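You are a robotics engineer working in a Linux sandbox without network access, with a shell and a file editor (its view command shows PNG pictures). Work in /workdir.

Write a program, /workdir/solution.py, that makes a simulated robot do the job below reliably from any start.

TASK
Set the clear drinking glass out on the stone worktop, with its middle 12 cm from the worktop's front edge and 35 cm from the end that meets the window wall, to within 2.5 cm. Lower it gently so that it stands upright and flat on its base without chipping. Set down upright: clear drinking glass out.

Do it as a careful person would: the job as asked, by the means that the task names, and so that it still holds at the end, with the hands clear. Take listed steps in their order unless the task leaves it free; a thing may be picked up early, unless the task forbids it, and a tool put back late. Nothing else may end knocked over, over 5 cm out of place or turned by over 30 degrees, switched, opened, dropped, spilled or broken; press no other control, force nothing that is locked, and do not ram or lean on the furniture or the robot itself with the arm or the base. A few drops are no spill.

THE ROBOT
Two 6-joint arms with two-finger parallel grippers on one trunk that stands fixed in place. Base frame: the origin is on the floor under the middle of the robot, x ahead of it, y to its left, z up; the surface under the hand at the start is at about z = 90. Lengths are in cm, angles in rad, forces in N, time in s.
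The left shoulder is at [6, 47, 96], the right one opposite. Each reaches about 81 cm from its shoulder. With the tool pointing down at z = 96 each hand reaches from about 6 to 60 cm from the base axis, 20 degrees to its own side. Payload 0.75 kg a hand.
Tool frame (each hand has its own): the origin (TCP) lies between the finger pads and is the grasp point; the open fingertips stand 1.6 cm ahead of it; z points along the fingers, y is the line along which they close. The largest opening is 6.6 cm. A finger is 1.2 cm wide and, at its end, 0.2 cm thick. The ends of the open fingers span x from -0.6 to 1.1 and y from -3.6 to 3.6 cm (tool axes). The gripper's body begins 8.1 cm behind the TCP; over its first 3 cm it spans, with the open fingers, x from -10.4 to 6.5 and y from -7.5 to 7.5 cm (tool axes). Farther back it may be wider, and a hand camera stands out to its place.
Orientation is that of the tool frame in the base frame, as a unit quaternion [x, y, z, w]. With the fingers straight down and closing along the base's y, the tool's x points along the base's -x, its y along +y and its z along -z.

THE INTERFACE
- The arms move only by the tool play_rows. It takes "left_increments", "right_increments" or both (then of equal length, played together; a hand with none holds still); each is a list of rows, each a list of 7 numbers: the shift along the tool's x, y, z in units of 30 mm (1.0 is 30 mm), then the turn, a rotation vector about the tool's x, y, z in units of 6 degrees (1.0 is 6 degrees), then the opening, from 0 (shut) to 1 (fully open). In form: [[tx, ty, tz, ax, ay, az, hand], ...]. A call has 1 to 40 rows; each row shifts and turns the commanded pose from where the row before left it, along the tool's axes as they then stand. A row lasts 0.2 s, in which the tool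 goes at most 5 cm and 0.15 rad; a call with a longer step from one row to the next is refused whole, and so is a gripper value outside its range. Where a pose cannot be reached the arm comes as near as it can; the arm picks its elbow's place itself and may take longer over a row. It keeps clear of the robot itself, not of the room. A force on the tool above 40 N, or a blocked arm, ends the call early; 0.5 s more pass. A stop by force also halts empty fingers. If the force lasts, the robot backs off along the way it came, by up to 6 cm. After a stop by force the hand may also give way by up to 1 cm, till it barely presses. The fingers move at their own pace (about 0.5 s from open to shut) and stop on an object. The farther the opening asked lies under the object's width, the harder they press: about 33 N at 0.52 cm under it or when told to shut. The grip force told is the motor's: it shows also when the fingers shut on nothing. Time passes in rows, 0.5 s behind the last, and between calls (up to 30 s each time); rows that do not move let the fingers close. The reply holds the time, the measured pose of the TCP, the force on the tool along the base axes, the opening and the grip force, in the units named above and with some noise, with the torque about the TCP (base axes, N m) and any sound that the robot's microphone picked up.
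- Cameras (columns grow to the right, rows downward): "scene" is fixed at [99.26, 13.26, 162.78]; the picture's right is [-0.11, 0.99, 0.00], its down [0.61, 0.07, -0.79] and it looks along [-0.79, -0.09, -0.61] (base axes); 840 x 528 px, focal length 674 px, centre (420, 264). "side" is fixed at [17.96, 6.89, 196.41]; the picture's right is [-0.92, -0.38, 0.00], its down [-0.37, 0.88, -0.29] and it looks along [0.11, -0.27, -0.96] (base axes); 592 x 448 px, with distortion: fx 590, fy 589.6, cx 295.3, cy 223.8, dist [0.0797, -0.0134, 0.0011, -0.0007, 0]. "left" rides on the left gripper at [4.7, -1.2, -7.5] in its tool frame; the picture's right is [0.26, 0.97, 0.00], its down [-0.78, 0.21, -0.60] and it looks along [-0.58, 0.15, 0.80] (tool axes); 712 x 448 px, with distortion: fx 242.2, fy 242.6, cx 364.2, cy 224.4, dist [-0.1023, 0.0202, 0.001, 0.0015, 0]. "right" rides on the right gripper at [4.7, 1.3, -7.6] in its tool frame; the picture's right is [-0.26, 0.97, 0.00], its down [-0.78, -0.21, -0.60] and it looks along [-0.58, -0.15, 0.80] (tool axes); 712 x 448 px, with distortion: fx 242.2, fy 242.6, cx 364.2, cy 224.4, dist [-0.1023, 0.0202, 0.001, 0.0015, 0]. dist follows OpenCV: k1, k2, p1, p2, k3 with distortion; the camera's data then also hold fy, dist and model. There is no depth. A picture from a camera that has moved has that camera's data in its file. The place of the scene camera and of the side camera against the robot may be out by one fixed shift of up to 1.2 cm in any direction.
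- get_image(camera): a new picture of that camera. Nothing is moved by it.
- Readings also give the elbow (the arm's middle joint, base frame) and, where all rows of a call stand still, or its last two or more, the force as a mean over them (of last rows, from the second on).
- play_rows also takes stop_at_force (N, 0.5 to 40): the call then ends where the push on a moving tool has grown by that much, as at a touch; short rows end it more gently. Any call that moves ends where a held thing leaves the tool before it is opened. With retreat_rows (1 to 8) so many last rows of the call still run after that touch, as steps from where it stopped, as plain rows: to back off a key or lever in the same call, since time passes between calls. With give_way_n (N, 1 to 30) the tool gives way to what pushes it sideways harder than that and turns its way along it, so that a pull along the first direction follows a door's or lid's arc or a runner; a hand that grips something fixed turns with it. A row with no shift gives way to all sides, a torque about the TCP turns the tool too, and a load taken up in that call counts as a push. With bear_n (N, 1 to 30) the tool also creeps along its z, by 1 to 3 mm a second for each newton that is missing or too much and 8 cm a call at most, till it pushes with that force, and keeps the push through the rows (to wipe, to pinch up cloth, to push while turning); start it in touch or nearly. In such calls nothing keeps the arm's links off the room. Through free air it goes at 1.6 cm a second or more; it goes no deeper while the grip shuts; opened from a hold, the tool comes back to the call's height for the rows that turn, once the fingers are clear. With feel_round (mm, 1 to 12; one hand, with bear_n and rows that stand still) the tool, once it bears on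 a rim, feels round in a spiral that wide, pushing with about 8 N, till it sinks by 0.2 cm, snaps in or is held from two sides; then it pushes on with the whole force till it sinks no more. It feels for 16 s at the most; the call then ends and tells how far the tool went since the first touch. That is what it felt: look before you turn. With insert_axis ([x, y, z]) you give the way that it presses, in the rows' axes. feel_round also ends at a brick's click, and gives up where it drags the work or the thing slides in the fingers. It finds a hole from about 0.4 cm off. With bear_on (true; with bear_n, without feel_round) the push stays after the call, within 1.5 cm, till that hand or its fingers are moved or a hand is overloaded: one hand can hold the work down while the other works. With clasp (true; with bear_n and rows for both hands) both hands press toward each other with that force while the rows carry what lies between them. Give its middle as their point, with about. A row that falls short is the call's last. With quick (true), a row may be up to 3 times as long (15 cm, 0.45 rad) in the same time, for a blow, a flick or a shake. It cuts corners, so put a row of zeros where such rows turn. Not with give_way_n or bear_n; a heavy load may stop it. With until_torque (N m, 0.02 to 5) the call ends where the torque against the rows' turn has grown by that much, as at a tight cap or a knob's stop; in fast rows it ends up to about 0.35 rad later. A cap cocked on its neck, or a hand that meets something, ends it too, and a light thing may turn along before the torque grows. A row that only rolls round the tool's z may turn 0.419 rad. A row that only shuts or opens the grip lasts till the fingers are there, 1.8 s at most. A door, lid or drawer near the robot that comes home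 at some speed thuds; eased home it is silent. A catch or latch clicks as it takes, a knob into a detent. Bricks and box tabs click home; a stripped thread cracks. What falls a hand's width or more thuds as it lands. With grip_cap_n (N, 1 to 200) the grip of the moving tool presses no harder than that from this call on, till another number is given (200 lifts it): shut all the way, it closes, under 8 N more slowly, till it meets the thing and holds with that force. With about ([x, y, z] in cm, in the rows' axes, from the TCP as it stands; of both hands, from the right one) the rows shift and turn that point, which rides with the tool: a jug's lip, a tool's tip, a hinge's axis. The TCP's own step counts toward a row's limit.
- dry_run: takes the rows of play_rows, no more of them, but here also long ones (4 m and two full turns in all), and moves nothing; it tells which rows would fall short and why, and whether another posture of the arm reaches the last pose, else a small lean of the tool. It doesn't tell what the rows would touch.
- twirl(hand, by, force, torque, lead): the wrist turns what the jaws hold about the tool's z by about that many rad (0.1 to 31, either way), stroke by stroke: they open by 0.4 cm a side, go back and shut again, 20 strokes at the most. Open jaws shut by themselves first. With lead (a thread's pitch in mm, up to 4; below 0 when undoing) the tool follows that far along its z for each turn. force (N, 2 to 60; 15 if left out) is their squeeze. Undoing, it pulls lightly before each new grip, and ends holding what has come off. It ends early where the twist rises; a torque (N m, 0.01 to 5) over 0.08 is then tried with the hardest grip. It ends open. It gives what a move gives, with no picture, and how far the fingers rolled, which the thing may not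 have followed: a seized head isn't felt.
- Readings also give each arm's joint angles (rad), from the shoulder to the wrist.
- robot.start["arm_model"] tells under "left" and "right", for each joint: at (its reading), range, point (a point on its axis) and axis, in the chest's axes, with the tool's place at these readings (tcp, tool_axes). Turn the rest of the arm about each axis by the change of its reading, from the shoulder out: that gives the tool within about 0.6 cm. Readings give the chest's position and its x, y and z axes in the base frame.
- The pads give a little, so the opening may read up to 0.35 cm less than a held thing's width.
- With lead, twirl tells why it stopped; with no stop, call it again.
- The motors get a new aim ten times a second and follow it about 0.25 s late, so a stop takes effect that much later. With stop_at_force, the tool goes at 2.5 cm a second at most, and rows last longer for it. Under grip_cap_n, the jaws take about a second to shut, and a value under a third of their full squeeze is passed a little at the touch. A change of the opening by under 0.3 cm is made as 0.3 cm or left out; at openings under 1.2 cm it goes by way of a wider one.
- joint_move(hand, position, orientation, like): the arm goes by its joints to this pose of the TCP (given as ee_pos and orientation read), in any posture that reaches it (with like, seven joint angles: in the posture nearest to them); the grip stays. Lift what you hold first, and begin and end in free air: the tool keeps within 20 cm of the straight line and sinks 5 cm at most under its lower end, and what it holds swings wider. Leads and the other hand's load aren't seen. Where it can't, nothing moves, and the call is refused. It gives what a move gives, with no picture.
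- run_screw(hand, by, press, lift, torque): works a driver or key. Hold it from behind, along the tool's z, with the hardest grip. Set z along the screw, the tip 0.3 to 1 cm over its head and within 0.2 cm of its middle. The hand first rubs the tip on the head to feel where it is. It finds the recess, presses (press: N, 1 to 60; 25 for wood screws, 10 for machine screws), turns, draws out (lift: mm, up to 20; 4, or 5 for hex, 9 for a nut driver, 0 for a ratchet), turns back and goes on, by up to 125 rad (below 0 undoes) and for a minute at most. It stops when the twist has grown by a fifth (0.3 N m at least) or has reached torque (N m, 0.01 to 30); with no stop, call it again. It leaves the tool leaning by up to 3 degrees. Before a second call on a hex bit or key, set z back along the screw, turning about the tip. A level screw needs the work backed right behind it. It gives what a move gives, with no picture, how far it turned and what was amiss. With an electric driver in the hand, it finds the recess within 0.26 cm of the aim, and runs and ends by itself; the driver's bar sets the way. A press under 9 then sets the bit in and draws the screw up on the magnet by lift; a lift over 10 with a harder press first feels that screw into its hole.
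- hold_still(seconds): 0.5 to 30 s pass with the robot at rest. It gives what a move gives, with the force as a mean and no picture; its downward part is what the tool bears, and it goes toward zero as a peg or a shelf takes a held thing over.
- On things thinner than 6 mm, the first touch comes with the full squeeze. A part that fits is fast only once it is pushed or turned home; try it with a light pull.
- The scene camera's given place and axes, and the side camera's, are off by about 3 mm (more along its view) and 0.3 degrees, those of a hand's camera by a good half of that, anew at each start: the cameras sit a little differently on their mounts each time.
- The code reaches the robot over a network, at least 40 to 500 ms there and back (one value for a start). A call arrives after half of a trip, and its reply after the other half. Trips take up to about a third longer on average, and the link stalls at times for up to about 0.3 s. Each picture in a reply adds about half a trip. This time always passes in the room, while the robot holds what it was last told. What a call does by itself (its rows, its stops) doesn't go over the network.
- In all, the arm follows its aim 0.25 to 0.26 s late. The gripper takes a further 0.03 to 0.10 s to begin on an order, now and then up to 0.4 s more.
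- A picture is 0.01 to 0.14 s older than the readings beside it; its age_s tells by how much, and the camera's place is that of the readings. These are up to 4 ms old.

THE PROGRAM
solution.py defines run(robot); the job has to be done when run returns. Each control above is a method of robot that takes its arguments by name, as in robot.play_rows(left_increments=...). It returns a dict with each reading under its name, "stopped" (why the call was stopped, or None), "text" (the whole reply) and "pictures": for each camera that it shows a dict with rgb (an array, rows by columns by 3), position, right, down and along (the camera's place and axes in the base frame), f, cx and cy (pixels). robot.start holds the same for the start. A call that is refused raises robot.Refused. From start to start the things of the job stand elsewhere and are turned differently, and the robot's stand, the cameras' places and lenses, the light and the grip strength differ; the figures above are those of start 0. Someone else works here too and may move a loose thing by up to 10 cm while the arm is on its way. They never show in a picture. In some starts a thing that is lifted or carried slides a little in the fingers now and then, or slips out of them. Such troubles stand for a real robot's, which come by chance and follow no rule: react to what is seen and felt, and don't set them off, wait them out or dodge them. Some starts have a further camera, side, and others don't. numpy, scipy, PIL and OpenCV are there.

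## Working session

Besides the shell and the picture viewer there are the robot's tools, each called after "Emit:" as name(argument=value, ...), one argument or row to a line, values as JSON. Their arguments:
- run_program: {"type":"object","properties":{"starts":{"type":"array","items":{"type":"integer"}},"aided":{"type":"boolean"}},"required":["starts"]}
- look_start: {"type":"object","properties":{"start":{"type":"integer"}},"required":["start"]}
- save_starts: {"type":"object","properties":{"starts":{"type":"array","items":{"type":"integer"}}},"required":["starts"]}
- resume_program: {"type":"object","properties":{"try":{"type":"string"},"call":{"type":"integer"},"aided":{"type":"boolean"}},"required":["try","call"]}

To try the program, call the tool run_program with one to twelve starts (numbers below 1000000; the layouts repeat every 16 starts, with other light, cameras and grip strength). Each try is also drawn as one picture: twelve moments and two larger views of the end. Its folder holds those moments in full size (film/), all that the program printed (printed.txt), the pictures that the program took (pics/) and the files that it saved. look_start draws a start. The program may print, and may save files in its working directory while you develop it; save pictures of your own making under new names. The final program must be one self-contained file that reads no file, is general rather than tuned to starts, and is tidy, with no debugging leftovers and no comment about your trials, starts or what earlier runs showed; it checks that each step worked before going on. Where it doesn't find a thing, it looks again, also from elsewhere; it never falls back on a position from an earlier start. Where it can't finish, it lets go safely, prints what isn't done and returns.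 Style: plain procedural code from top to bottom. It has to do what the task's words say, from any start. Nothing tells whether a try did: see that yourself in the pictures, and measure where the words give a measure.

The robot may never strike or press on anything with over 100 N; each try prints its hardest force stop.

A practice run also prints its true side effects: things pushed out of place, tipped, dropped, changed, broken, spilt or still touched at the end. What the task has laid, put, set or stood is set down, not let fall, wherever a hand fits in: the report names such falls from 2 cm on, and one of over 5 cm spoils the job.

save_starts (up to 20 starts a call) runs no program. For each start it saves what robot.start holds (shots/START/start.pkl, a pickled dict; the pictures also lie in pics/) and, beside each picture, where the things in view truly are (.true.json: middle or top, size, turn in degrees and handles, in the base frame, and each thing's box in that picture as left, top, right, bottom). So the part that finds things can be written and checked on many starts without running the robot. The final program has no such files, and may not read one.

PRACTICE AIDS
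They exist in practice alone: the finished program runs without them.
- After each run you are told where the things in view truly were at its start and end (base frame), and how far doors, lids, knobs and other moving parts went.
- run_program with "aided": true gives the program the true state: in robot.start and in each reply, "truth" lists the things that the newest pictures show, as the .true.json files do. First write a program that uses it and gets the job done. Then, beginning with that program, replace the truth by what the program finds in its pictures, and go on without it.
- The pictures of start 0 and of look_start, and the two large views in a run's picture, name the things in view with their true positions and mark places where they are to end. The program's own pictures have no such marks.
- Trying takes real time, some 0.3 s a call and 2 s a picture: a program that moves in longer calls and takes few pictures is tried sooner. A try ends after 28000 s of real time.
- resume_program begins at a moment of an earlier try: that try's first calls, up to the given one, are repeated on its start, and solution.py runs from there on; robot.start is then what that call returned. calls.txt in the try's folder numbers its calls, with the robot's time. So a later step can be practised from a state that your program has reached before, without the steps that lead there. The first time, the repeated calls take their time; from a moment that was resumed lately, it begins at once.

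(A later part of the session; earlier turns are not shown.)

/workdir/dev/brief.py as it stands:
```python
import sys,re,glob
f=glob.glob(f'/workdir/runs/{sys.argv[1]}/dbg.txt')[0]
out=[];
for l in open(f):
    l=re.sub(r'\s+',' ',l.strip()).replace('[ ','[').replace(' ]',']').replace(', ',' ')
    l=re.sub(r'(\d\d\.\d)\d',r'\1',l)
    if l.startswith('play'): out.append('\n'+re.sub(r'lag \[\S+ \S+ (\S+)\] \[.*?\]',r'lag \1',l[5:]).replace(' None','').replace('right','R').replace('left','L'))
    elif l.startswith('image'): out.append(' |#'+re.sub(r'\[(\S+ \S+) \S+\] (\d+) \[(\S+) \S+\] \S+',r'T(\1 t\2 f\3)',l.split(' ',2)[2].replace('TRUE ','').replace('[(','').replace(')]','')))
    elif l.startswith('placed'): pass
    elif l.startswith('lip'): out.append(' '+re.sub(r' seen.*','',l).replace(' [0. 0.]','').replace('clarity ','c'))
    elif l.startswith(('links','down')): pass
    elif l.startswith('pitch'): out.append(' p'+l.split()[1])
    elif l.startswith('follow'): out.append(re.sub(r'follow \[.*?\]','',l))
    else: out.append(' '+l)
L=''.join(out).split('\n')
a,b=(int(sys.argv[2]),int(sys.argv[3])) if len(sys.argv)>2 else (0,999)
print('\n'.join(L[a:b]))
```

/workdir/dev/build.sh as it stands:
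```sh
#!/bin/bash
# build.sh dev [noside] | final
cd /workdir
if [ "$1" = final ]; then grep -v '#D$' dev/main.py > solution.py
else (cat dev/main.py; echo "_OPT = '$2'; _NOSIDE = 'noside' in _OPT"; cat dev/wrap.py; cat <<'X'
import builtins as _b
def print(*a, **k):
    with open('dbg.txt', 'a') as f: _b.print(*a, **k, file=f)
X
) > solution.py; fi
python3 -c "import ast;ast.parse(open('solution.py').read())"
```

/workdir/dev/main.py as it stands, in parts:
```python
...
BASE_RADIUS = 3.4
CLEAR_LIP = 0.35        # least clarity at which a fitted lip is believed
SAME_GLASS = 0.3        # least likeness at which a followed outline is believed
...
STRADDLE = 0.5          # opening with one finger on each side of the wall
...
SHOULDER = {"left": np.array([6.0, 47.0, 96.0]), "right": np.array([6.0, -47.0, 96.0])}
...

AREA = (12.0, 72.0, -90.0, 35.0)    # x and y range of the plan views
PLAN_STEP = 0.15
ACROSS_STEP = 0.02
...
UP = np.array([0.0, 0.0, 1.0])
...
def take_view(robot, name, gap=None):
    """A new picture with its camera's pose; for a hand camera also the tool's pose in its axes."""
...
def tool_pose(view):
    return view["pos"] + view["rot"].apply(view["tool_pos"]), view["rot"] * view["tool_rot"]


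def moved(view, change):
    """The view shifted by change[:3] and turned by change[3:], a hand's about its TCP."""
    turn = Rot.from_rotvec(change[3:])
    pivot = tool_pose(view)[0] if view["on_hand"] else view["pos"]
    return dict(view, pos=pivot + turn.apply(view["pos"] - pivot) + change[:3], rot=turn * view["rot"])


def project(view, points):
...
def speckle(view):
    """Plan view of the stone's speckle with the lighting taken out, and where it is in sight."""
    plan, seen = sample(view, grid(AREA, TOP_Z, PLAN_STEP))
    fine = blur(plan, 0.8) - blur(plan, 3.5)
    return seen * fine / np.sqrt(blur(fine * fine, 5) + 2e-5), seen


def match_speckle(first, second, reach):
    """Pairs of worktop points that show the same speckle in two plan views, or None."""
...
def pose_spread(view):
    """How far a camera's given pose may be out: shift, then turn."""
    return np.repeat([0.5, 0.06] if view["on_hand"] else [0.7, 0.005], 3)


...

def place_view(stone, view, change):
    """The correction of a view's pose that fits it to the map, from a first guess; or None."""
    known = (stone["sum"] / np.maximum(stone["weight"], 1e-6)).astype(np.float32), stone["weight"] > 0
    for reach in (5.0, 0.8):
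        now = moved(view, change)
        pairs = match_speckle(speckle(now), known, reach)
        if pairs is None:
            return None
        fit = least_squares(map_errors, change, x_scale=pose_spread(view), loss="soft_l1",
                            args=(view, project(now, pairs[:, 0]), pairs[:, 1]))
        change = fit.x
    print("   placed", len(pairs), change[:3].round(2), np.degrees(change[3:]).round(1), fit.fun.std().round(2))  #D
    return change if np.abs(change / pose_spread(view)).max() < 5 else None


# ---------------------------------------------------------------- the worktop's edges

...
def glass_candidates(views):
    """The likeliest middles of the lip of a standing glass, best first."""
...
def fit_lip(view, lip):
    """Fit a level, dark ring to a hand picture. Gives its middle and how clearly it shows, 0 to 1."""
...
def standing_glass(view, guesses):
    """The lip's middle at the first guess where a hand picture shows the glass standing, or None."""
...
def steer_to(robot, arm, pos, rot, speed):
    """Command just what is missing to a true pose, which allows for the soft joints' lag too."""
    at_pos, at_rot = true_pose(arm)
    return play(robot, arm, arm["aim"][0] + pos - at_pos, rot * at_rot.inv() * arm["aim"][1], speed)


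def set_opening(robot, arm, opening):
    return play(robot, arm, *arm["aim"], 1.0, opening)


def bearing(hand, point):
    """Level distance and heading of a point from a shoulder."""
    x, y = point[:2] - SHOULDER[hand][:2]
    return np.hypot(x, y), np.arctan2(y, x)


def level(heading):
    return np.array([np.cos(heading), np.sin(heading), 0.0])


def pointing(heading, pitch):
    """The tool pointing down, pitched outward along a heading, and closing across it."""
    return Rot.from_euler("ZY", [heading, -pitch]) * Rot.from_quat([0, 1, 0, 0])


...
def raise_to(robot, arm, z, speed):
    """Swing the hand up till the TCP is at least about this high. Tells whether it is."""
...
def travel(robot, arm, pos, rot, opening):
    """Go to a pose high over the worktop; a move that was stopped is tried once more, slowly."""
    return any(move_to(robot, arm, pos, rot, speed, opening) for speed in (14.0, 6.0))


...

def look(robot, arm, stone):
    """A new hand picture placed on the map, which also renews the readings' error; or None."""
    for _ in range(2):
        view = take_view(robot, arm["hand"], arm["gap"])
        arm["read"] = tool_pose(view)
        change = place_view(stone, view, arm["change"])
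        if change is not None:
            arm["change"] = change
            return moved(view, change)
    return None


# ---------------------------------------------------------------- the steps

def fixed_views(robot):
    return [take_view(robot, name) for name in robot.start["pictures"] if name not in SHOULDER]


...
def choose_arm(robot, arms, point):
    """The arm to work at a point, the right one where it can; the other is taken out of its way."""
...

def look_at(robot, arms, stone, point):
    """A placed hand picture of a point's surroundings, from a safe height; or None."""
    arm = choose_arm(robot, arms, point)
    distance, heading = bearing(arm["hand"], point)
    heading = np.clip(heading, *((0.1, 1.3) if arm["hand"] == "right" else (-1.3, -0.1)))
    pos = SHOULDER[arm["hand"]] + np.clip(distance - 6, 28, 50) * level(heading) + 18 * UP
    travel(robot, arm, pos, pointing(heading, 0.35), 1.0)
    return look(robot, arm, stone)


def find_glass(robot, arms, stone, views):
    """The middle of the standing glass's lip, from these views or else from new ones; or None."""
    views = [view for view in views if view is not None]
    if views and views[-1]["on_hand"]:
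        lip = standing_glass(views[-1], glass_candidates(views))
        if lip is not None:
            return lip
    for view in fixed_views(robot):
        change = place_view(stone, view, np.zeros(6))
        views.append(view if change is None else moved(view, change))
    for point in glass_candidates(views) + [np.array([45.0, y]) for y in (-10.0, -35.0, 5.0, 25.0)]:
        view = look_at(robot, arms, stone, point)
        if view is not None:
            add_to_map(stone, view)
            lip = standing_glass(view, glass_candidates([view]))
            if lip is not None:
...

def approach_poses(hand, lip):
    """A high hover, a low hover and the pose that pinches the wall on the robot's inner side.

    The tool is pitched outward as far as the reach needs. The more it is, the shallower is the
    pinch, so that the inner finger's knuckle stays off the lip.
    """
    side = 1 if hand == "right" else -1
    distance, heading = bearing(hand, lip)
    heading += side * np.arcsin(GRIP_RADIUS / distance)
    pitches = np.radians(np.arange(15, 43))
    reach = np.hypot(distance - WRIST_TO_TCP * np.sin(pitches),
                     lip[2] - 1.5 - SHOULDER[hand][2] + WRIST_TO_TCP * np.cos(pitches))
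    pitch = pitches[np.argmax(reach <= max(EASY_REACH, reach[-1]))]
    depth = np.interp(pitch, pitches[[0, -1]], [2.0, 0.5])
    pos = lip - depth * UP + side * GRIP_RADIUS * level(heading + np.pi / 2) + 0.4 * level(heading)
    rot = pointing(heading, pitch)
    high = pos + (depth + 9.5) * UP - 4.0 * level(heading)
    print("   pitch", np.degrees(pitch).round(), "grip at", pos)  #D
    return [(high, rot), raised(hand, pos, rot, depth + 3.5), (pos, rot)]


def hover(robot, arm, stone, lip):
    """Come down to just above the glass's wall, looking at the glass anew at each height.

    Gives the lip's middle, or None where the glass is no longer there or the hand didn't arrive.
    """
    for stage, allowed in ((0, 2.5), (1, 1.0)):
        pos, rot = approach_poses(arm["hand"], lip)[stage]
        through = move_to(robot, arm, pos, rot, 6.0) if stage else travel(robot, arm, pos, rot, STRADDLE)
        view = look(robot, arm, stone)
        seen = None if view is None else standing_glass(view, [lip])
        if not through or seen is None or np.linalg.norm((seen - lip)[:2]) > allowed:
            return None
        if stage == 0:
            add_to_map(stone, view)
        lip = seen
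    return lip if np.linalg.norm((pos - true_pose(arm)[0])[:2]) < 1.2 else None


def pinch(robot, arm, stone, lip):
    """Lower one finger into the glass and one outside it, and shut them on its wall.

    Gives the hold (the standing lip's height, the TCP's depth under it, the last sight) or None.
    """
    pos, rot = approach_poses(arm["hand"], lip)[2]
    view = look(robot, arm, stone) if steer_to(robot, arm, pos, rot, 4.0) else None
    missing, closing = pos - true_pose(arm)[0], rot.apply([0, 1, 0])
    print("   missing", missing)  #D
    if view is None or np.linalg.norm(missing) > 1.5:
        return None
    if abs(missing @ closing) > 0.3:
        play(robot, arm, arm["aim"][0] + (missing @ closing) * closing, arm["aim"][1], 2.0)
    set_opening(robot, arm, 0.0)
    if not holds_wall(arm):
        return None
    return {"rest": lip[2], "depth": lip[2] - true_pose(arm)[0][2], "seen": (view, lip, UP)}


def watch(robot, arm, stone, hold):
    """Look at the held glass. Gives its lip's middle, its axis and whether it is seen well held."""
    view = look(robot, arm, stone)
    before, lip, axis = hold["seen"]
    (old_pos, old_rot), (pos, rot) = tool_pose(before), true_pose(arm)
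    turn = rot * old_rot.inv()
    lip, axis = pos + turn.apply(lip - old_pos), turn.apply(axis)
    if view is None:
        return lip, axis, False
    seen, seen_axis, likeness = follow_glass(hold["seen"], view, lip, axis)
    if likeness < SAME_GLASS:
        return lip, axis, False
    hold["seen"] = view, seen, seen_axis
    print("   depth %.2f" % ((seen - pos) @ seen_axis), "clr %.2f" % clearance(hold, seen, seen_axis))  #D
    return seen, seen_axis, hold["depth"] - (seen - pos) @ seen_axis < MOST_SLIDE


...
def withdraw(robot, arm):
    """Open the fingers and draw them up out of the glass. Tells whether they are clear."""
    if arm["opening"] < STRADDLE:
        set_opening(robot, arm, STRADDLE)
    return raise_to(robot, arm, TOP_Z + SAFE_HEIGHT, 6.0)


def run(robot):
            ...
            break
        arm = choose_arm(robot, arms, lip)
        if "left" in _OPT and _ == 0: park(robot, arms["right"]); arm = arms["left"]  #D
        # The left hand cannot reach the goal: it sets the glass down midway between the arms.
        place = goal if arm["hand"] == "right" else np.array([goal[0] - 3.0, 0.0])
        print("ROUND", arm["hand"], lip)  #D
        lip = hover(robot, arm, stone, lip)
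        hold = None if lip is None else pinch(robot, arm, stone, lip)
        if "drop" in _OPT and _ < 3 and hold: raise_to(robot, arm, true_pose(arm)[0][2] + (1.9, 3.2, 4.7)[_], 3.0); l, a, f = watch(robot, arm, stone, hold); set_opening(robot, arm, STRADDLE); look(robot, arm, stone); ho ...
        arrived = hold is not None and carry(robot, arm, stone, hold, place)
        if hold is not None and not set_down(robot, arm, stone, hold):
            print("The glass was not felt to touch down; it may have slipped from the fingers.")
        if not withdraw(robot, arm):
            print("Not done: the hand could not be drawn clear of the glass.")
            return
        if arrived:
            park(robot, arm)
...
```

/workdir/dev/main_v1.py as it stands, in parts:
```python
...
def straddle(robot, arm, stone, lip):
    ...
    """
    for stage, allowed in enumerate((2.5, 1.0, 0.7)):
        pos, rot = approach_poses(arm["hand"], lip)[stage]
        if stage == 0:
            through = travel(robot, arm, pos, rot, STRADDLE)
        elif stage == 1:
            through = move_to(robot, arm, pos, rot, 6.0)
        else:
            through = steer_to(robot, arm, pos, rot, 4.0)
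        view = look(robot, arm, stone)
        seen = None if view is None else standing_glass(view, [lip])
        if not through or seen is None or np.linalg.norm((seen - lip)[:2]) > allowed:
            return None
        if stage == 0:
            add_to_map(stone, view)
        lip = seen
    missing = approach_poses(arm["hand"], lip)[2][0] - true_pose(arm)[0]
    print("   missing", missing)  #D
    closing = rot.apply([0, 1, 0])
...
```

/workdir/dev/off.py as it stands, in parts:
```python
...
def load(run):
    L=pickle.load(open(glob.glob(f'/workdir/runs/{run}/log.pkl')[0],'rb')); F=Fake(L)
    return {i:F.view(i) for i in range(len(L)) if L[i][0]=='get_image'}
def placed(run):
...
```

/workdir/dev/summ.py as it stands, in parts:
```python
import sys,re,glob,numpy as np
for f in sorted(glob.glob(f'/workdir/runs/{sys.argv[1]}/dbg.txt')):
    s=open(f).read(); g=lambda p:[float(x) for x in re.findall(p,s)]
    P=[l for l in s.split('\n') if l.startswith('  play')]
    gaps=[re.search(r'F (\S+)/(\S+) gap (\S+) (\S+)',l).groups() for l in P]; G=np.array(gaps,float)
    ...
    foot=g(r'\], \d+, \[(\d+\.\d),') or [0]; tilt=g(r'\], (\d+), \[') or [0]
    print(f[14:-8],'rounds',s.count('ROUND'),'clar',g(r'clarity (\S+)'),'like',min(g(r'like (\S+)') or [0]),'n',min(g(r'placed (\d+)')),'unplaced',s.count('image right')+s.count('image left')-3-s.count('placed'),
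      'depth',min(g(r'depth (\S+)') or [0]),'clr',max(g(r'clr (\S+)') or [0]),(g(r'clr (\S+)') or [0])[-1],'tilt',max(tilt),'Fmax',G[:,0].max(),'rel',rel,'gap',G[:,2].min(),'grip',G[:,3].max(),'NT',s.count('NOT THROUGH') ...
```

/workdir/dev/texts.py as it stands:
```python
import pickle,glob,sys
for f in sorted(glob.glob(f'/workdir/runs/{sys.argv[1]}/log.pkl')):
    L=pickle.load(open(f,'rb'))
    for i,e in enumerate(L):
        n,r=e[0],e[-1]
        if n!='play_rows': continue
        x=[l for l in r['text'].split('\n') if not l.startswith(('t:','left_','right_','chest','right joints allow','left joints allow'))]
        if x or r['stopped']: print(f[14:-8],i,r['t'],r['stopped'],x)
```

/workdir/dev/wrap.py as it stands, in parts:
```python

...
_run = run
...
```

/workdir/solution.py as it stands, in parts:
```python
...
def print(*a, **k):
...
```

Emit:
run_program(
  starts=[4],
  aided=true,
)

```text
start 4: the program ran to its end; ended at 113 s after 75 calls; force stops 0; side effects: none; picture: runs/012_start4/film.png
truly, at the start (base frame, cm): tumbler middle [41.2, -10.0, 94.6], turned -67.0 degrees; front worktop top [43.5, 35.0, 90.0], turned -90.0 degrees; front right knob middle [62.7, 61.5, 91.6], turned to 0.0 degrees (shut 0.0, open 160.0); oven temperature dial middle [28.7, 56.5, 80.6], turned to 0.0 degrees (shut 0.0, open 260.0); back right knob middle [62.7, 69.5, 91.6], turned to 0.0 degrees (shut 0.0, open 160.0); strawberry middle [67.0, -48.7, 93.3], turned -157.0 degrees; small dark pancake middle [64.2, -27.8, 92.9]; strawberry middle [67.8, -45.6, 93.0], turned -86.0 degrees; strawberry middle [69.2, -43.5, 93.7], turned -30.0 degrees; strawberry middle [70.7, -46.9, 95.6], turned -73.0 degrees; bowl of strawberries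 middle [70.0, -48.0, 93.4], turned -90.0 degrees; strawberry middle [70.0, -51.4, 93.2], turned 153.0 degrees; strawberry middle [71.2, -51.0, 95.4], turned 96.0 degrees; strawberry middle [70.3, -48.4, 92.3], turned 139.0 degrees; back left knob middle [62.7, 77.5, 91.6], turned to 0.0 degrees (shut 0.0, open 160.0); strawberry middle [72.0, -44.9, 93.0], turned -78.0 degrees
truly, at the end (base frame, cm): tumbler middle [42.6, -30.4, 94.6], turned -101.0 degrees; front worktop top [43.5, 35.0, 90.0], turned -90.0 degrees; front right knob middle [62.7, 61.5, 91.6], turned to 0.0 degrees (shut 0.0, open 160.0); oven temperature dial middle [28.7, 56.5, 80.6], turned to 0.0 degrees (shut 0.0, open 260.0); back right knob middle [62.7, 69.5, 91.6], turned to 0.0 degrees (shut 0.0, open 160.0); strawberry middle [67.0, -48.7, 93.3], turned -157.0 degrees; small dark pancake middle [64.2, -27.8, 92.9]; strawberry middle [67.8, -45.6, 93.0], turned -86.0 degrees; strawberry middle [69.2, -43.5, 93.7], turned -30.0 degrees; strawberry middle [70.7, -46.9, 95.6], turned -73.0 degrees; bowl of strawberries middle [70.0, -48.0, 93.4], turned -90.0 degrees; strawberry middle [71.2, -51.0, 95.4], turned 96.0 degrees; strawberry middle [70.0, -51.4, 93.2], turned 153.0 degrees; strawberry middle [70.3, -48.4, 92.3], turned 139.0 degrees; back left knob middle [62.7, 77.5, 91.6], turned to 0.0 degrees (shut 0.0, open 160.0); strawberry middle [72.0, -44.9, 93.0], turned -78.0 degrees
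truly, parts that move: front right knob turns from 0 (shut) to 160 (open) degrees: 0 at the start, 0 to 0 on the way, 0 at the end; oven temperature dial turns from 0 (shut) to 260 (open) degrees: 0 at the start, 0 to 0 on the way, 0 at the end; back right knob turns from 0 (shut) to 160 (open) degrees: 0 at the start, 0 to 0 on the way, 0 at the end; back left knob turns from 0 (shut) to 160 (open) degrees: 0 at the start, 0 to 0 on the way, 0 at the end; top kitchen unit drawer slides from 0 (shut) to 475 (open) mm: 0 at the start, 0 to 0 on the way, 0 at the end
```

```bash
cd /workdir && python3 dev/brief.py 012_start4 | grep -A1 'depth' | head -9 | cut -c1-170; python3 dev/texts.py '01[12]*'; python3 - <<'E'
import pickle
L=pickle.load(open('/workdir/runs/012_start4/log.pkl','rb'))
print([o for o in L[-1][2]['truth'] if o['name']=='tumbler'])
E
```

```text
R 38.5 [46.5 -1.85 100.9] lag -3.2 F 11/-4 gap 0.46 25.6 |#26 T(48.7 -4.5 t5 f92.7) [-0.6 -5.3] like 0.52 depth 1.42 clr 2.82
R 41.2 [46.5 -1.88 101.4] lag -2.63 F 7/-4 gap 3.26 0.1 |#28 T(49.3 -4.1 t0 f90.0)
--
R 59.1 [46.2 -1.53 102.4] lag -3.38 F 12/-6 gap 0.46 25.7 |#40 T(48.9 -4.1 t6 f94.5) [-6.6 -1.6] like 0.48 depth 1.58 clr 4.62
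R 61.8 [46.2 -1.62 103.0] lag -2.69 F 7/-7 gap 3.26 0.0 |#42 T(47.9 -4.1 t6 f89.8)
--
R 79.3 [45.2 -1.98 98.6] lag -3.27 F 22/-2 gap 0.38 26.5 |#55 T(47.5 -4.7 t3 f91.3) [-1.6 -2.6] like 0.57 depth 2.14 clr 1.39
R 83.8 [43.0 -14.3 98.8] lag -1.87 F 19/0 gap 0.38 25.5 |#57 T(44.9 -17.4 t1 f91.8) [-0.5 -0.4] like 0.72 depth 2.15 clr 1.86
R 88.2 [41.4 -26.6 98.6] lag -1.2 F 17/-0 gap 0.38 26.2 |#59 T(42.6 -30.1 t1 f91.5) [-0.8 -0.8] like 0.61 depth 2.18 clr 1.59 |#60 T(42.6 -30.1 t1 f91.5) [-0.8 -0.8] like
[{'name': 'tumbler', 'centre': [42.6, -30.4, 94.6], 'size': [8.0, 7.8, 9.2], 'yaw': -101.0, 'tilt': 0, 'foot_top_z': [90.0, 99.2]}]
```

```bash
cd /workdir/dev && python3 - <<'E'
import json,glob
T={}
for s in (0,2,3,7,8,12,15,16,18,19,23,24,28,31,32,34):
    for f in glob.glob(f'../shots/{s}/**/*.true.json',recursive=True):
        d=json.load(open(f))
        for o in (d if isinstance(d,list) else d.get('things',[])):
            if 'centre' in o and 'foot_top_z' in o: T[o['name']]=(o['centre'][:2],o['foot_top_z'][1])
print({k:v for k,v in T.items() if v[1]>95})
E
cat > t6.py <<'E'
from off import *
import sys
from multiprocessing import Pool
def one(run):
    P=placed(run); fp=[];tp=[]
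    for k,v in P.items():
        if not v['on_hand'] or tool_pose(v)[0][2]<105 or v['truth'] is None: continue
        t=np.array(v['truth']['centre'][:2]); got=0
        for c in glass_candidates([v]):
            l,cl=fit_lip(v,c)
            if np.linalg.norm(l[:2]-t)>1.5: fp.append((round(cl,2),k,l.round(0).tolist()))
            else: got=round(cl,2)
        tp.append(float(got))
    return run,tp,sorted(fp)[-1:]
runs=[os.path.basename(r) for r in sorted(glob.glob('/workdir/runs/'+sys.argv[1]))]
for r in Pool(4).map(one,runs): print(*r)
E
nproc; python3 t6.py '01[012]*' | sed 's/np.float..//g'
```

```text
{'tumbler': ([38.8, -6.6], 99.2), 'frying pan': ([84.2, 59.3], 101.4), 'bowl of strawberries': ([65.0, -48.0], 96.8)}
2
010_start13 [0.56, 0.0, 0.92, 0.92, 0.56, 0.87, 0.81] []
010_start14 [0.72, 0.0, 0.85, 0.89, 0.86] [((0.39), 53, [61.0, -21.0, 99.0])]
010_start21 [0.54, 0.5299999713897705, 0.75, 0.0, 0.91, 0.9, 0.0, 0.88, 0.9, 0.5299999713897705] [((0.35), 113, [64.0, -21.0, 99.0])]
011_start1 [0.71, 0.81] []
011_start15 [0.83, 0.53, 0.71, 0.8] [((0.17), 10, [32.0, -11.0, 99.0])]
011_start17 [0.69, 0.77, 0.69, 0.65] [((0.35), 17, [56.0, -10.0, 100.0])]
011_start2 [0.87, 0.63] []
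011_start21 [0.81, 0.87, 0.84, 0.4699999988079071] [((0.22), 10, [60.0, -10.0, 99.0])]
011_start8 [0.76, 0.62] [((0.4), 11, [59.0, -22.0, 99.0])]
012_start4 [0.89, 0.51, 0.64, 0.69, 0.7, 0.68, 0.74, 0.54] [((0.25), 17, [51.0, -18.0, 99.0])]
```

```bash
cd /workdir && python3 - <<'E'
s=open('dev/main.py').read()
def rep(a,b):
    global s
    assert s.count(a)==1,(s.count(a),a)
    s=s.replace(a,b)
rep('CLEAR_LIP = 0.35 ','CLEAR_LIP = 0.45 ')
rep('''
AREA = (12.0''','''SEARCH_SPOTS = [np.array([45.0, y]) for y in (-10.0, -35.0, 5.0, 25.0)]     # looked at if the glass is lost

AREA = (12.0''')
a=s.index('def look(robot'); b=s.index('# ---------------------------------------------------------------- the steps')
s=s[:a]+'''def look(robot, arm, stone):
    """A new hand picture. Placing it on the map renews the readings' error; else the last one holds."""
    view = take_view(robot, arm["hand"], arm["gap"])
    arm["read"] = tool_pose(view)
    arm["change"] = place_view(stone, view, arm["change"])
    return moved(view, arm["change"])


'''+s[b:]
a=s.index('def place_view('); b=s.index("# ---------------------------------------------------------------- the worktop's edges")
s=s[:a]+'''def place_view(stone, view, guess):
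    """The correction of a view's pose that fits it to the map; where none does, the first guess."""
    known = (stone["sum"] / np.maximum(stone["weight"], 1e-6)).astype(np.float32), stone["weight"] > 0
    change = guess
    for reach in (5.0, 0.8):
        now = moved(view, change)
        pairs = match_speckle(speckle(now), known, reach)
        if pairs is None:
            print("   UNPLACED")  #D
            return guess
        change = least_squares(map_errors, change, x_scale=pose_spread(view), loss="soft_l1",
                               args=(view, project(now, pairs[:, 0]), pairs[:, 1])).x
    print("   placed", len(pairs), change[:3].round(2), np.degrees(change[3:]).round(1))  #D
    return change if np.abs(change / pose_spread(view)).max() < 5 else guess


'''+s[b:]
a=s.index('def look_at('); b=s.index('def approach_poses(')
s=s[:a]+'''def look_at(robot, arms, stone, point):
    """A hand picture of a point's surroundings, from a safe height."""
    arm = choose_arm(robot, arms, point)
    distance, heading = bearing(arm["hand"], point)
    heading = np.clip(heading, *((0.1, 1.3) if arm["hand"] == "right" else (-1.3, -0.1)))
    pos = SHOULDER[arm["hand"]] + np.clip(distance - 6, 28, 50) * level(heading) + 18 * UP
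    travel(robot, arm, pos, pointing(heading, 0.35), 1.0)
    return look(robot, arm, stone)


def find_glass(robot, arms, stone, views):
    """The middle of the standing glass's lip, from these views or else from new ones; or None."""
    lip = standing_glass(views[-1], glass_candidates(views))
    if lip is not None:
        return lip
    from_afar = [moved(view, place_view(stone, view, np.zeros(6))) for view in fixed_views(robot)]
    for point in glass_candidates(views + from_afar) + SEARCH_SPOTS:
        view = look_at(robot, arms, stone, point)
        lip = standing_glass(view, glass_candidates([view]))
        if lip is not None:
            return lip
    return None


'''+s[b:]
rep('''        seen = None if view is None else standing_glass(view, [lip])''','''        seen = standing_glass(view, [lip])''')
rep('''    view = look(robot, arm, stone) if steer_to(robot, arm, pos, rot, 4.0) else None
''','''    through = steer_to(robot, arm, pos, rot, 4.0)
    view = look(robot, arm, stone)
''')
rep('''    if view is None or np.linalg.norm(missing) > 1.5:''','''    if not through or np.linalg.norm(missing) > 1.5:''')
rep('''    if view is None:
        return lip, axis, False
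''','')
rep('''    if arm["opening"] < STRADDLE:
        set_opening(robot, arm, STRADDLE)
    return raise_to(''','''    for _ in range(3):
        if arm["gap"] < 2.0:
            set_opening(robot, arm, STRADDLE)
    return arm["gap"] > 2.0 and raise_to(''')
import re
s=''.join(l for l in s.splitlines(True) if '"drop" in _OPT' not in l)
open('dev/main.py','w').write(s)
E
dev/build.sh dev noside; sed -i "s/s.count('image right')+s.count('image left')-3-s.count('placed')/s.count('UNPLACED')/" dev/summ.py
```

```text
(no output)
```

Emit:
run_program(
  starts=[6,11,12,15,17,19,25,36],
  aided=true,
)

```text
start 6: the program ran to its end; ended at 65 s after 51 calls; force stops 0; side effects: none; picture: runs/013_start6/film.png
truly, at the start (base frame, cm): tumbler middle [37.4, -7.8, 94.6], turned 112.0 degrees; front worktop top [43.5, 35.0, 90.0], turned -90.0 degrees; oven temperature dial middle [28.7, 56.5, 80.6], turned to 0.0 degrees (shut 0.0, open 260.0); front right knob middle [62.7, 61.5, 91.6], turned to 0.0 degrees (shut 0.0, open 160.0); back right knob middle [62.7, 69.5, 91.6], turned to 0.0 degrees (shut 0.0, open 160.0); back left knob middle [62.7, 77.5, 91.6], turned to 0.0 degrees (shut 0.0, open 160.0); serving plate middle [70.8, 19.5, 93.0], turned -90.0 degrees; top kitchen unit drawer middle [54.7, 15.8, 77.8], slid to 0.0 (shut 0.0, open 47.5); golden pancake middle [79.9, 60.9, 96.0]
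truly, at the end (base frame, cm): tumbler middle [42.5, -30.1, 94.6], turned 82.0 degrees; front worktop top [43.5, 35.0, 90.0], turned -90.0 degrees; oven temperature dial middle [28.7, 56.5, 80.6], turned to 0.0 degrees (shut 0.0, open 260.0); front right knob middle [62.7, 61.5, 91.6], turned to 0.0 degrees (shut 0.0, open 160.0); back right knob middle [62.7, 69.5, 91.6], turned to 0.0 degrees (shut 0.0, open 160.0); strawberry middle [67.0, -48.7, 93.3], turned -157.0 degrees; small dark pancake middle [64.2, -27.8, 92.9]; strawberry middle [67.8, -45.6, 93.0], turned -86.0 degrees; back left knob middle [62.7, 77.5, 91.6], turned to 0.0 degrees (shut 0.0, open 160.0); strawberry middle [69.2, -43.5, 93.7], turned -30.0 degrees; strawberry middle [70.7, -46.9, 95.6], turned -73.0 degrees; bowl of strawberries middle [70.0, -48.0, 93.4], turned -90.0 degrees; strawberry middle [71.2, -51.0, 95.4], turned 96.0 degrees; strawberry middle [70.0, -51.4, 93.2], turned 153.0 degrees; strawberry middle [70.3, -48.4, 92.3], turned 139.0 degrees; serving plate middle [70.8, 19.5, 93.0], turned -90.0 degrees
truly, parts that move: oven temperature dial turns from 0 (shut) to 260 (open) degrees: 0 at the start, 0 to 0 on the way, 0 at the end; front right knob turns from 0 (shut) to 160 (open) degrees: 0 at the start, 0 to 0 on the way, 0 at the end; back right knob turns from 0 (shut) to 160 (open) degrees: 0 at the start, 0 to 0 on the way, 0 at the end; back left knob turns from 0 (shut) to 160 (open) degrees: 0 at the start, 0 to 0 on the way, 0 at the end; top kitchen unit drawer slides from 0 (shut) to 475 (open) mm: 0 at the start, 0 to 0 on the way, 0 at the end; second kitchen unit drawer slides from 0 (shut) to 475 (open) mm: 0 at the start, 0 to 0 on the way, 0 at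 the end

start 11: the program ran to its end; ended at 69 s after 40 calls; force stops 0; side effects: none; picture: runs/013_start11/film.png
truly, at the start (base frame, cm): tumbler middle [36.9, -2.8, 94.6], turned -161.0 degrees; front worktop top [43.5, 35.0, 90.0], turned -90.0 degrees; small dark pancake middle [64.2, -27.8, 92.9]; oven temperature dial middle [28.7, 56.5, 80.6], turned to 0.0 degrees (shut 0.0, open 260.0); front right knob middle [62.7, 61.5, 91.6], turned to 0.0 degrees (shut 0.0, open 160.0); strawberry middle [67.0, -48.7, 93.3], turned -157.0 degrees; strawberry middle [67.8, -45.5, 93.0], turned -86.0 degrees; strawberry middle [69.2, -43.4, 93.7], turned -30.0 degrees; strawberry middle [70.7, -46.9, 95.6], turned -73.0 degrees; bowl of strawberries middle [70.0, -48.0, 93.4], turned -90.0 degrees; strawberry middle [70.3, -48.4, 92.3], turned 139.0 degrees; strawberry middle [71.2, -51.0, 95.4], turned 96.0 degrees; strawberry middle [70.0, -51.4, 93.2], turned 153.0 degrees; cooling rack middle [70.0, -27.5, 90.8], turned -88.0 degrees; strawberry middle [72.0, -44.9, 93.0], turned -78.0 degrees; strawberry middle [73.0, -48.9, 93.2], turned 14.0 degrees
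truly, at the end (base frame, cm): tumbler middle [42.8, -29.9, 94.6], turned 178.0 degrees; front worktop top [43.5, 35.0, 90.0], turned -90.0 degrees; oven temperature dial middle [28.7, 56.5, 80.6], turned to 0.0 degrees (shut 0.0, open 260.0); front right knob middle [62.7, 61.5, 91.6], turned to 0.0 degrees (shut 0.0, open 160.0); small dark pancake middle [64.2, -27.8, 92.9]; strawberry middle [67.0, -48.7, 93.3], turned -157.0 degrees; strawberry middle [67.8, -45.5, 93.0], turned -86.0 degrees; strawberry middle [69.2, -43.4, 93.7], turned -30.0 degrees; strawberry middle [70.7, -46.9, 95.6], turned -73.0 degrees; bowl of strawberries middle [70.0, -48.0, 93.4], turned -90.0 degrees; strawberry middle [71.2, -51.0, 95.4], turned 96.0 degrees; back left knob middle [62.7, 77.5, 91.6], turned to 0.0 degrees (shut 0.0, open 160.0); strawberry middle [70.0, -51.4, 93.2], turned 153.0 degrees; strawberry middle [70.3, -48.4, 92.3], turned 139.0 degrees; strawberry middle [72.0, -44.9, 93.0], turned -78.0 degrees; cooling rack middle [70.0, -27.5, 90.8], turned -88.0 degrees
truly, parts that move: oven temperature dial turns from 0 (shut) to 260 (open) degrees: 0 at the start, 0 to 0 on the way, 0 at the end; front right knob turns from 0 (shut) to 160 (open) degrees: 0 at the start, 0 to 0 on the way, 0 at the end; back left knob turns from 0 (shut) to 160 (open) degrees: 0 at the start, 0 to 0 on the way, 0 at the end; top kitchen unit drawer slides from 0 (shut) to 475 (open) mm: 0 at the start, 0 to 0 on the way, 0 at the end; back right knob turns from 0 (shut) to 160 (open) degrees: 0 at the start, 0 to 0 on the way, 0 at the end; second kitchen unit drawer slides from 0 (shut) to 475 (open) mm: 0 at the start, 0 to 0 on the way, 0 at the end

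start 12: the program ran to its end; ended at 88 s after 62 calls; force stops 0; side effects: none; picture: runs/013_start12/film.png
truly, at the start (base frame, cm): tumbler middle [38.2, -2.5, 94.6], turned 37.0 degrees; front worktop top [38.5, 30.0, 90.0], turned -90.0 degrees; front right knob middle [57.7, 56.5, 91.6], turned to 0.0 degrees (shut 0.0, open 160.0); small dark pancake middle [59.2, -32.8, 92.9]; back right knob middle [57.7, 64.5, 91.6], turned to 0.0 degrees (shut 0.0, open 160.0); oven temperature dial middle [23.7, 51.5, 80.6], turned to 0.0 degrees (shut 0.0, open 260.0); cooling rack middle [65.0, -32.5, 90.8], turned -88.0 degrees; butter pat middle [58.8, -16.0, 93.2]; strawberry middle [62.7, -50.6, 93.0], turned -86.0 degrees; back left knob middle [57.7, 72.5, 91.6], turned to 0.0 degrees (shut 0.0, open 160.0); strawberry middle [62.0, -53.7, 93.3], turned -157.0 degrees; strawberry middle [64.2, -48.5, 93.7], turned -30.0 degrees; butter dish middle [58.5, -14.5, 92.8], turned -90.0 degrees; butter pat middle [58.3, -13.1, 93.2]; strawberry middle [65.7, -51.9, 95.6], turned -73.0 degrees; bowl of strawberries middle [65.0, -53.0, 93.4], turned -90.0 degrees
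truly, at the end (base frame, cm): tumbler middle [37.7, -35.3, 94.6], turned 0.0 degrees; front worktop top [38.5, 30.0, 90.0], turned -90.0 degrees; small dark pancake middle [59.2, -32.8, 92.9]; strawberry middle [62.0, -53.7, 93.3], turned -157.0 degrees; front right knob middle [57.7, 56.5, 91.6], turned to 0.0 degrees (shut 0.0, open 160.0); strawberry middle [62.7, -50.6, 93.0], turned -86.0 degrees; strawberry middle [64.2, -48.5, 93.7], turned -30.0 degrees; strawberry middle [65.7, -51.9, 95.6], turned -73.0 degrees; bowl of strawberries middle [65.0, -53.0, 93.4], turned -90.0 degrees; cooling rack middle [65.0, -32.5, 90.8], turned -88.0 degrees; oven temperature dial middle [23.7, 51.5, 80.6], turned to 0.0 degrees (shut 0.0, open 260.0); strawberry middle [66.2, -56.0, 95.4], turned 96.0 degrees; strawberry middle [65.3, -53.4, 92.3], turned 139.0 degrees; strawberry middle [67.0, -49.9, 93.0], turned -78.0 degrees; strawberry middle [65.0, -56.4, 93.2], turned 153.0 degrees; back right knob middle [57.7, 64.5, 91.6], turned to 0.0 degrees (shut 0.0, open 160.0)
truly, parts that move: front right knob turns from 0 (shut) to 160 (open) degrees: 0 at the start, 0 to 0 on the way, 0 at the end; back right knob turns from 0 (shut) to 160 (open) degrees: 0 at the start, 0 to 0 on the way, 0 at the end; oven temperature dial turns from 0 (shut) to 260 (open) degrees: 0 at the start, 0 to 0 on the way, 0 at the end; back left knob turns from 0 (shut) to 160 (open) degrees: 0 at the start, 0 to 0 on the way, 0 at the end; top kitchen unit drawer slides from 0 (shut) to 475 (open) mm: 0 at the start, 0 to 0 on the way, 0 at the end; front left knob turns from 0 (shut) to 160 (open) degrees: 0 at the start, 0 to 0 on the way, 0 at the end; second kitchen unit drawer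 slides from 0 (shut) to 475 (open) mm: 0 at the start, 0 to 0 on the way, 0 at the end

start 15: the program ran to its end; ended at 60 s after 42 calls; force stops 0; side effects: none; picture: runs/013_start15/film.png
truly, at the start (base frame, cm): tumbler middle [39.1, -14.7, 94.6], turned 49.0 degrees; front worktop top [38.5, 35.0, 90.0], turned -90.0 degrees; front right knob middle [57.7, 61.5, 91.6], turned to 0.0 degrees (shut 0.0, open 160.0); oven temperature dial middle [23.7, 56.5, 80.6], turned to 0.0 degrees (shut 0.0, open 260.0); back right knob middle [57.7, 69.5, 91.6], turned to 0.0 degrees (shut 0.0, open 160.0); back left knob middle [57.7, 77.5, 91.6], turned to 0.0 degrees (shut 0.0, open 160.0); golden pancake middle [74.9, 60.9, 96.0]; serving plate middle [65.8, 19.5, 93.0], turned -90.0 degrees; top kitchen unit drawer middle [49.7, 15.8, 77.8], slid to 0.0 (shut 0.0, open 47.5); frying pan middle [84.2, 59.3, 97.7], turned -4.0 degrees; small dark pancake middle [59.2, -27.8, 92.9]; front left knob middle [57.7, 85.5, 91.6], turned to 0.0 degrees (shut 0.0, open 160.0)
truly, at the end (base frame, cm): tumbler middle [37.6, -29.8, 94.6], turned 35.0 degrees; front worktop top [38.5, 35.0, 90.0], turned -90.0 degrees; front right knob middle [57.7, 61.5, 91.6], turned to 0.0 degrees (shut 0.0, open 160.0); oven temperature dial middle [23.7, 56.5, 80.6], turned to 0.0 degrees (shut 0.0, open 260.0); back right knob middle [57.7, 69.5, 91.6], turned to 0.0 degrees (shut 0.0, open 160.0); strawberry middle [62.0, -48.7, 93.3], turned -157.0 degrees; small dark pancake middle [59.2, -27.8, 92.9]; strawberry middle [62.8, -45.5, 93.0], turned -86.0 degrees; strawberry middle [64.2, -43.4, 93.7], turned -30.0 degrees; strawberry middle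 [65.7, -46.9, 95.6], turned -73.0 degrees; back left knob middle [57.7, 77.5, 91.6], turned to 0.0 degrees (shut 0.0, open 160.0); bowl of strawberries middle [65.0, -48.0, 93.4], turned -90.0 degrees; strawberry middle [66.2, -51.0, 95.4], turned 96.0 degrees; strawberry middle [65.0, -51.4, 93.2], turned 153.0 degrees; strawberry middle [65.3, -48.4, 92.3], turned 139.0 degrees; golden pancake middle [74.9, 60.9, 96.0]
truly, parts that move: front right knob turns from 0 (shut) to 160 (open) degrees: 0 at the start, 0 to 0 on the way, 0 at the end; oven temperature dial turns from 0 (shut) to 260 (open) degrees: 0 at the start, 0 to 0 on the way, 0 at the end; back right knob turns from 0 (shut) to 160 (open) degrees: 0 at the start, 0 to 0 on the way, 0 at the end; back left knob turns from 0 (shut) to 160 (open) degrees: 0 at the start, 0 to 0 on the way, 0 at the end; top kitchen unit drawer slides from 0 (shut) to 475 (open) mm: 0 at the start, 0 to 0 on the way, 0 at the end; front left knob turns from 0 (shut) to 160 (open) degrees: 0 at the start, 0 to 0 on the way, 0 at the end

start 17: the program ran to its end; ended at 56 s after 38 calls; force stops 0; side effects: none; picture: runs/013_start17/film.png
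truly, at the start (base frame, cm): tumbler middle [49.0, -12.8, 94.6], turned -89.0 degrees; front worktop top [43.5, 35.0, 90.0], turned -90.0 degrees; oven temperature dial middle [28.7, 56.5, 80.6], turned to 0.0 degrees (shut 0.0, open 260.0); small dark pancake middle [64.2, -27.8, 92.9]; front right knob middle [62.7, 61.5, 91.6], turned to 0.0 degrees (shut 0.0, open 160.0)
truly, at the end (base frame, cm): tumbler middle [42.7, -30.1, 94.6], turned -100.0 degrees; front worktop top [43.5, 35.0, 90.0], turned -90.0 degrees; oven temperature dial middle [28.7, 56.5, 80.6], turned to 0.0 degrees (shut 0.0, open 260.0); strawberry middle [67.0, -48.7, 93.3], turned -157.0 degrees; small dark pancake middle [64.2, -27.8, 92.9]; strawberry middle [67.8, -45.5, 93.0], turned -86.0 degrees; strawberry middle [69.2, -43.4, 93.7], turned -30.0 degrees; strawberry middle [70.7, -46.9, 95.6], turned -73.0 degrees; bowl of strawberries middle [70.0, -48.0, 93.4], turned -90.0 degrees; strawberry middle [71.2, -51.0, 95.4], turned 96.0 degrees; strawberry middle [70.0, -51.4, 93.2], turned 153.0 degrees; strawberry middle [70.3, -48.4, 92.3], turned 139.0 degrees; front right knob middle [62.7, 61.5, 91.6], turned to 0.0 degrees (shut 0.0, open 160.0); strawberry middle [72.0, -44.9, 93.0], turned -78.0 degrees; cooling rack middle [70.0, -27.5, 90.8], turned -88.0 degrees
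truly, parts that move: oven temperature dial turns from 0 (shut) to 260 (open) degrees: 0 at the start, 0 to 0 on the way, 0 at the end; front right knob turns from 0 (shut) to 160 (open) degrees: 0 at the start, 0 to 0 on the way, 0 at the end; top kitchen unit drawer slides from 0 (shut) to 475 (open) mm: 0 at the start, 0 to 0 on the way, 0 at the end

start 19: the program ran to its end; ended at 51 s after 37 calls; force stops 0; side effects: none; picture: runs/013_start19/film.png
truly, at the start (base frame, cm): tumbler middle [35.2, -18.3, 94.6], turned 35.0 degrees; front worktop top [38.5, 30.0, 90.0], turned -90.0 degrees; front right knob middle [57.7, 56.5, 91.6], turned to 0.0 degrees (shut 0.0, open 160.0); back right knob middle [57.7, 64.5, 91.6], turned to 0.0 degrees (shut 0.0, open 160.0); small dark pancake middle [59.2, -32.8, 92.9]; oven temperature dial middle [23.7, 51.5, 80.6], turned to 0.0 degrees (shut 0.0, open 260.0); back left knob middle [57.7, 72.5, 91.6], turned to 0.0 degrees (shut 0.0, open 160.0); butter pat middle [58.8, -15.9, 93.2]; butter dish middle [58.5, -14.5, 92.8], turned -90.0 degrees; butter pat middle [58.3, -13.0, 93.2]; cooling rack middle [65.0, -32.5, 90.8], turned -88.0 degrees; golden pancake middle [74.9, 55.9, 96.0]; strawberry middle [64.2, -48.4, 93.7], turned -30.0 degrees; strawberry middle [62.0, -53.7, 93.3], turned -157.0 degrees; strawberry middle [65.7, -51.9, 95.6], turned -73.0 degrees; bowl of strawberries middle [65.0, -53.0, 93.4], turned -90.0 degrees
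truly, at the end (base frame, cm): tumbler middle [37.5, -35.1, 94.6], turned 16.0 degrees; front worktop top [38.5, 30.0, 90.0], turned -90.0 degrees; front right knob middle [57.7, 56.5, 91.6], turned to 0.0 degrees (shut 0.0, open 160.0); back right knob middle [57.7, 64.5, 91.6], turned to 0.0 degrees (shut 0.0, open 160.0); small dark pancake middle [59.2, -32.8, 92.9]; oven temperature dial middle [23.7, 51.5, 80.6], turned to 0.0 degrees (shut 0.0, open 260.0); strawberry middle [62.0, -53.7, 93.3], turned -157.0 degrees; strawberry middle [62.8, -50.5, 93.0], turned -86.0 degrees; back left knob middle [57.7, 72.5, 91.6], turned to 0.0 degrees (shut 0.0, open 160.0); strawberry middle [64.2, -48.4, 93.7], turned -30.0 degrees; strawberry middle [65.7, -51.9, 95.6], turned -73.0 degrees; bowl of strawberries middle [65.0, -53.0, 93.4], turned -90.0 degrees; cooling rack middle [65.0, -32.5, 90.8], turned -88.0 degrees; strawberry middle [66.2, -56.0, 95.4], turned 96.0 degrees; golden pancake middle [74.9, 55.9, 96.0]; strawberry middle [65.3, -53.4, 92.3], turned 139.0 degrees
truly, parts that move: front right knob turns from 0 (shut) to 160 (open) degrees: 0 at the start, 0 to 0 on the way, 0 at the end; back right knob turns from 0 (shut) to 160 (open) degrees: 0 at the start, 0 to 0 on the way, 0 at the end; oven temperature dial turns from 0 (shut) to 260 (open) degrees: 0 at the start, 0 to 0 on the way, 0 at the end; back left knob turns from 0 (shut) to 160 (open) degrees: 0 at the start, 0 to 0 on the way, 0 at the end; front left knob turns from 0 (shut) to 160 (open) degrees: 0 at the start, 0 to 0 on the way, 0 at the end; top kitchen unit drawer slides from 0 (shut) to 475 (open) mm: 0 at the start, 0 to 0 on the way, 0 at the end

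start 25: the program ran to its end; ended at 56 s after 41 calls; force stops 0; side effects: none; picture: runs/013_start25/film.png
truly, at the start (base frame, cm): tumbler middle [48.5, -2.1, 94.6], turned 165.0 degrees; front worktop top [43.5, 30.0, 90.0], turned -90.0 degrees; front right knob middle [62.7, 56.5, 91.6], turned to 0.0 degrees (shut 0.0, open 160.0); oven temperature dial middle [28.7, 51.5, 80.6], turned to 0.0 degrees (shut 0.0, open 260.0); back right knob middle [62.7, 64.5, 91.6], turned to 0.0 degrees (shut 0.0, open 160.0); small dark pancake middle [64.2, -32.8, 92.9]; butter pat middle [63.8, -16.0, 93.2]; butter dish middle [63.5, -14.5, 92.8], turned -90.0 degrees; cooling rack middle [70.0, -32.5, 90.8], turned -88.0 degrees; strawberry middle [67.7, -50.6, 93.0], turned -86.0 degrees; strawberry middle [67.0, -53.7, 93.3], turned -157.0 degrees; butter pat middle [63.3, -13.1, 93.2]; strawberry middle [69.2, -48.5, 93.7], turned -30.0 degrees; strawberry middle [70.7, -51.9, 95.6], turned -73.0 degrees; bowl of strawberries middle [70.0, -53.0, 93.4], turned -90.0 degrees; golden pancake middle [79.9, 55.9, 96.0]
truly, at the end (base frame, cm): tumbler middle [42.6, -35.1, 94.6], turned 134.0 degrees; front worktop top [43.5, 30.0, 90.0], turned -90.0 degrees; front right knob middle [62.7, 56.5, 91.6], turned to 0.0 degrees (shut 0.0, open 160.0); oven temperature dial middle [28.7, 51.5, 80.6], turned to 0.0 degrees (shut 0.0, open 260.0); back right knob middle [62.7, 64.5, 91.6], turned to 0.0 degrees (shut 0.0, open 160.0); small dark pancake middle [64.2, -32.8, 92.9]; strawberry middle [67.0, -53.7, 93.3], turned -157.0 degrees; strawberry middle [67.7, -50.6, 93.0], turned -86.0 degrees; strawberry middle [69.2, -48.5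, 93.7], turned -30.0 degrees; strawberry middle [70.7, -51.9, 95.6], turned -73.0 degrees; bowl of strawberries middle [70.0, -53.0, 93.4], turned -90.0 degrees; cooling rack middle [70.0, -32.5, 90.8], turned -88.0 degrees; strawberry middle [70.3, -53.4, 92.3], turned 139.0 degrees; strawberry middle [71.2, -56.0, 95.4], turned 96.0 degrees; golden pancake middle [79.9, 55.9, 96.0]; strawberry middle [70.0, -56.4, 93.2], turned 153.0 degrees
truly, parts that move: front right knob turns from 0 (shut) to 160 (open) degrees: 0 at the start, 0 to 0 on the way, 0 at the end; oven temperature dial turns from 0 (shut) to 260 (open) degrees: 0 at the start, 0 to 0 on the way, 0 at the end; back right knob turns from 0 (shut) to 160 (open) degrees: 0 at the start, 0 to 0 on the way, 0 at the end; front left knob turns from 0 (shut) to 160 (open) degrees: 0 at the start, 0 to 0 on the way, 0 at the end; top kitchen unit drawer slides from 0 (shut) to 475 (open) mm: 0 at the start, 0 to 0 on the way, 0 at the end; second kitchen unit drawer slides from 0 (shut) to 475 (open) mm: 0 at the start, 0 to 0 on the way, 0 at the end; back left knob turns from 0 (shut) to 160 (open) degrees: 0 at the start, 0 to 0 on the way, 0 at the end

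start 36: the program ran to its end; ended at 79 s after 52 calls; force stops 0; side effects: none; picture: runs/013_start36/film.png
truly, at the start (base frame, cm): tumbler middle [41.2, -10.0, 94.6], turned -67.0 degrees; front worktop top [43.5, 35.0, 90.0], turned -90.0 degrees; small dark pancake middle [64.2, -27.8, 92.9]; butter pat middle [63.3, -8.1, 93.2]; butter dish middle [63.5, -9.5, 92.8], turned -90.0 degrees; butter pat middle [63.8, -11.0, 93.2]; strawberry middle [67.0, -48.7, 93.3], turned -157.0 degrees; strawberry middle [69.2, -43.5, 93.7], turned -30.0 degrees; top kitchen unit drawer middle [54.7, 15.8, 77.8], slid to 0.0 (shut 0.0, open 47.5); strawberry middle [70.7, -46.9, 95.6], turned -73.0 degrees; bowl of strawberries middle [70.0, -48.0, 93.4], turned -90.0 degrees; strawberry middle [70.3, -48.4, 92.3], turned 139.0 degrees; strawberry middle [71.2, -51.0, 95.4], turned 96.0 degrees; strawberry middle [70.0, -51.4, 93.2], turned 153.0 degrees; cooling rack middle [70.0, -27.5, 90.8], turned -88.0 degrees; strawberry middle [72.0, -44.9, 93.0], turned -78.0 degrees
truly, at the end (base frame, cm): tumbler middle [42.6, -30.0, 94.6], turned -92.0 degrees; front worktop top [43.5, 35.0, 90.0], turned -90.0 degrees; strawberry middle [67.0, -48.7, 93.3], turned -157.0 degrees; small dark pancake middle [64.2, -27.8, 92.9]; strawberry middle [67.8, -45.6, 93.0], turned -86.0 degrees; oven temperature dial middle [28.7, 56.5, 80.6], turned to 0.0 degrees (shut 0.0, open 260.0); strawberry middle [69.2, -43.5, 93.7], turned -30.0 degrees; strawberry middle [70.7, -46.9, 95.6], turned -73.0 degrees; bowl of strawberries middle [70.0, -48.0, 93.4], turned -90.0 degrees; strawberry middle [71.2, -51.0, 95.4], turned 96.0 degrees; strawberry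 middle [70.0, -51.4, 93.2], turned 153.0 degrees; strawberry middle [70.3, -48.4, 92.3], turned 139.0 degrees; front right knob middle [62.7, 61.5, 91.6], turned to 0.0 degrees (shut 0.0, open 160.0); strawberry middle [72.0, -44.9, 93.0], turned -78.0 degrees; cooling rack middle [70.0, -27.5, 90.8], turned -88.0 degrees
truly, parts that move: top kitchen unit drawer slides from 0 (shut) to 475 (open) mm: 0 at the start, 0 to 0 on the way, 0 at the end; oven temperature dial turns from 0 (shut) to 260 (open) degrees: 0 at the start, 0 to 0 on the way, 0 at the end; front right knob turns from 0 (shut) to 160 (open) degrees: 0 at the start, 0 to 0 on the way, 0 at the end
```

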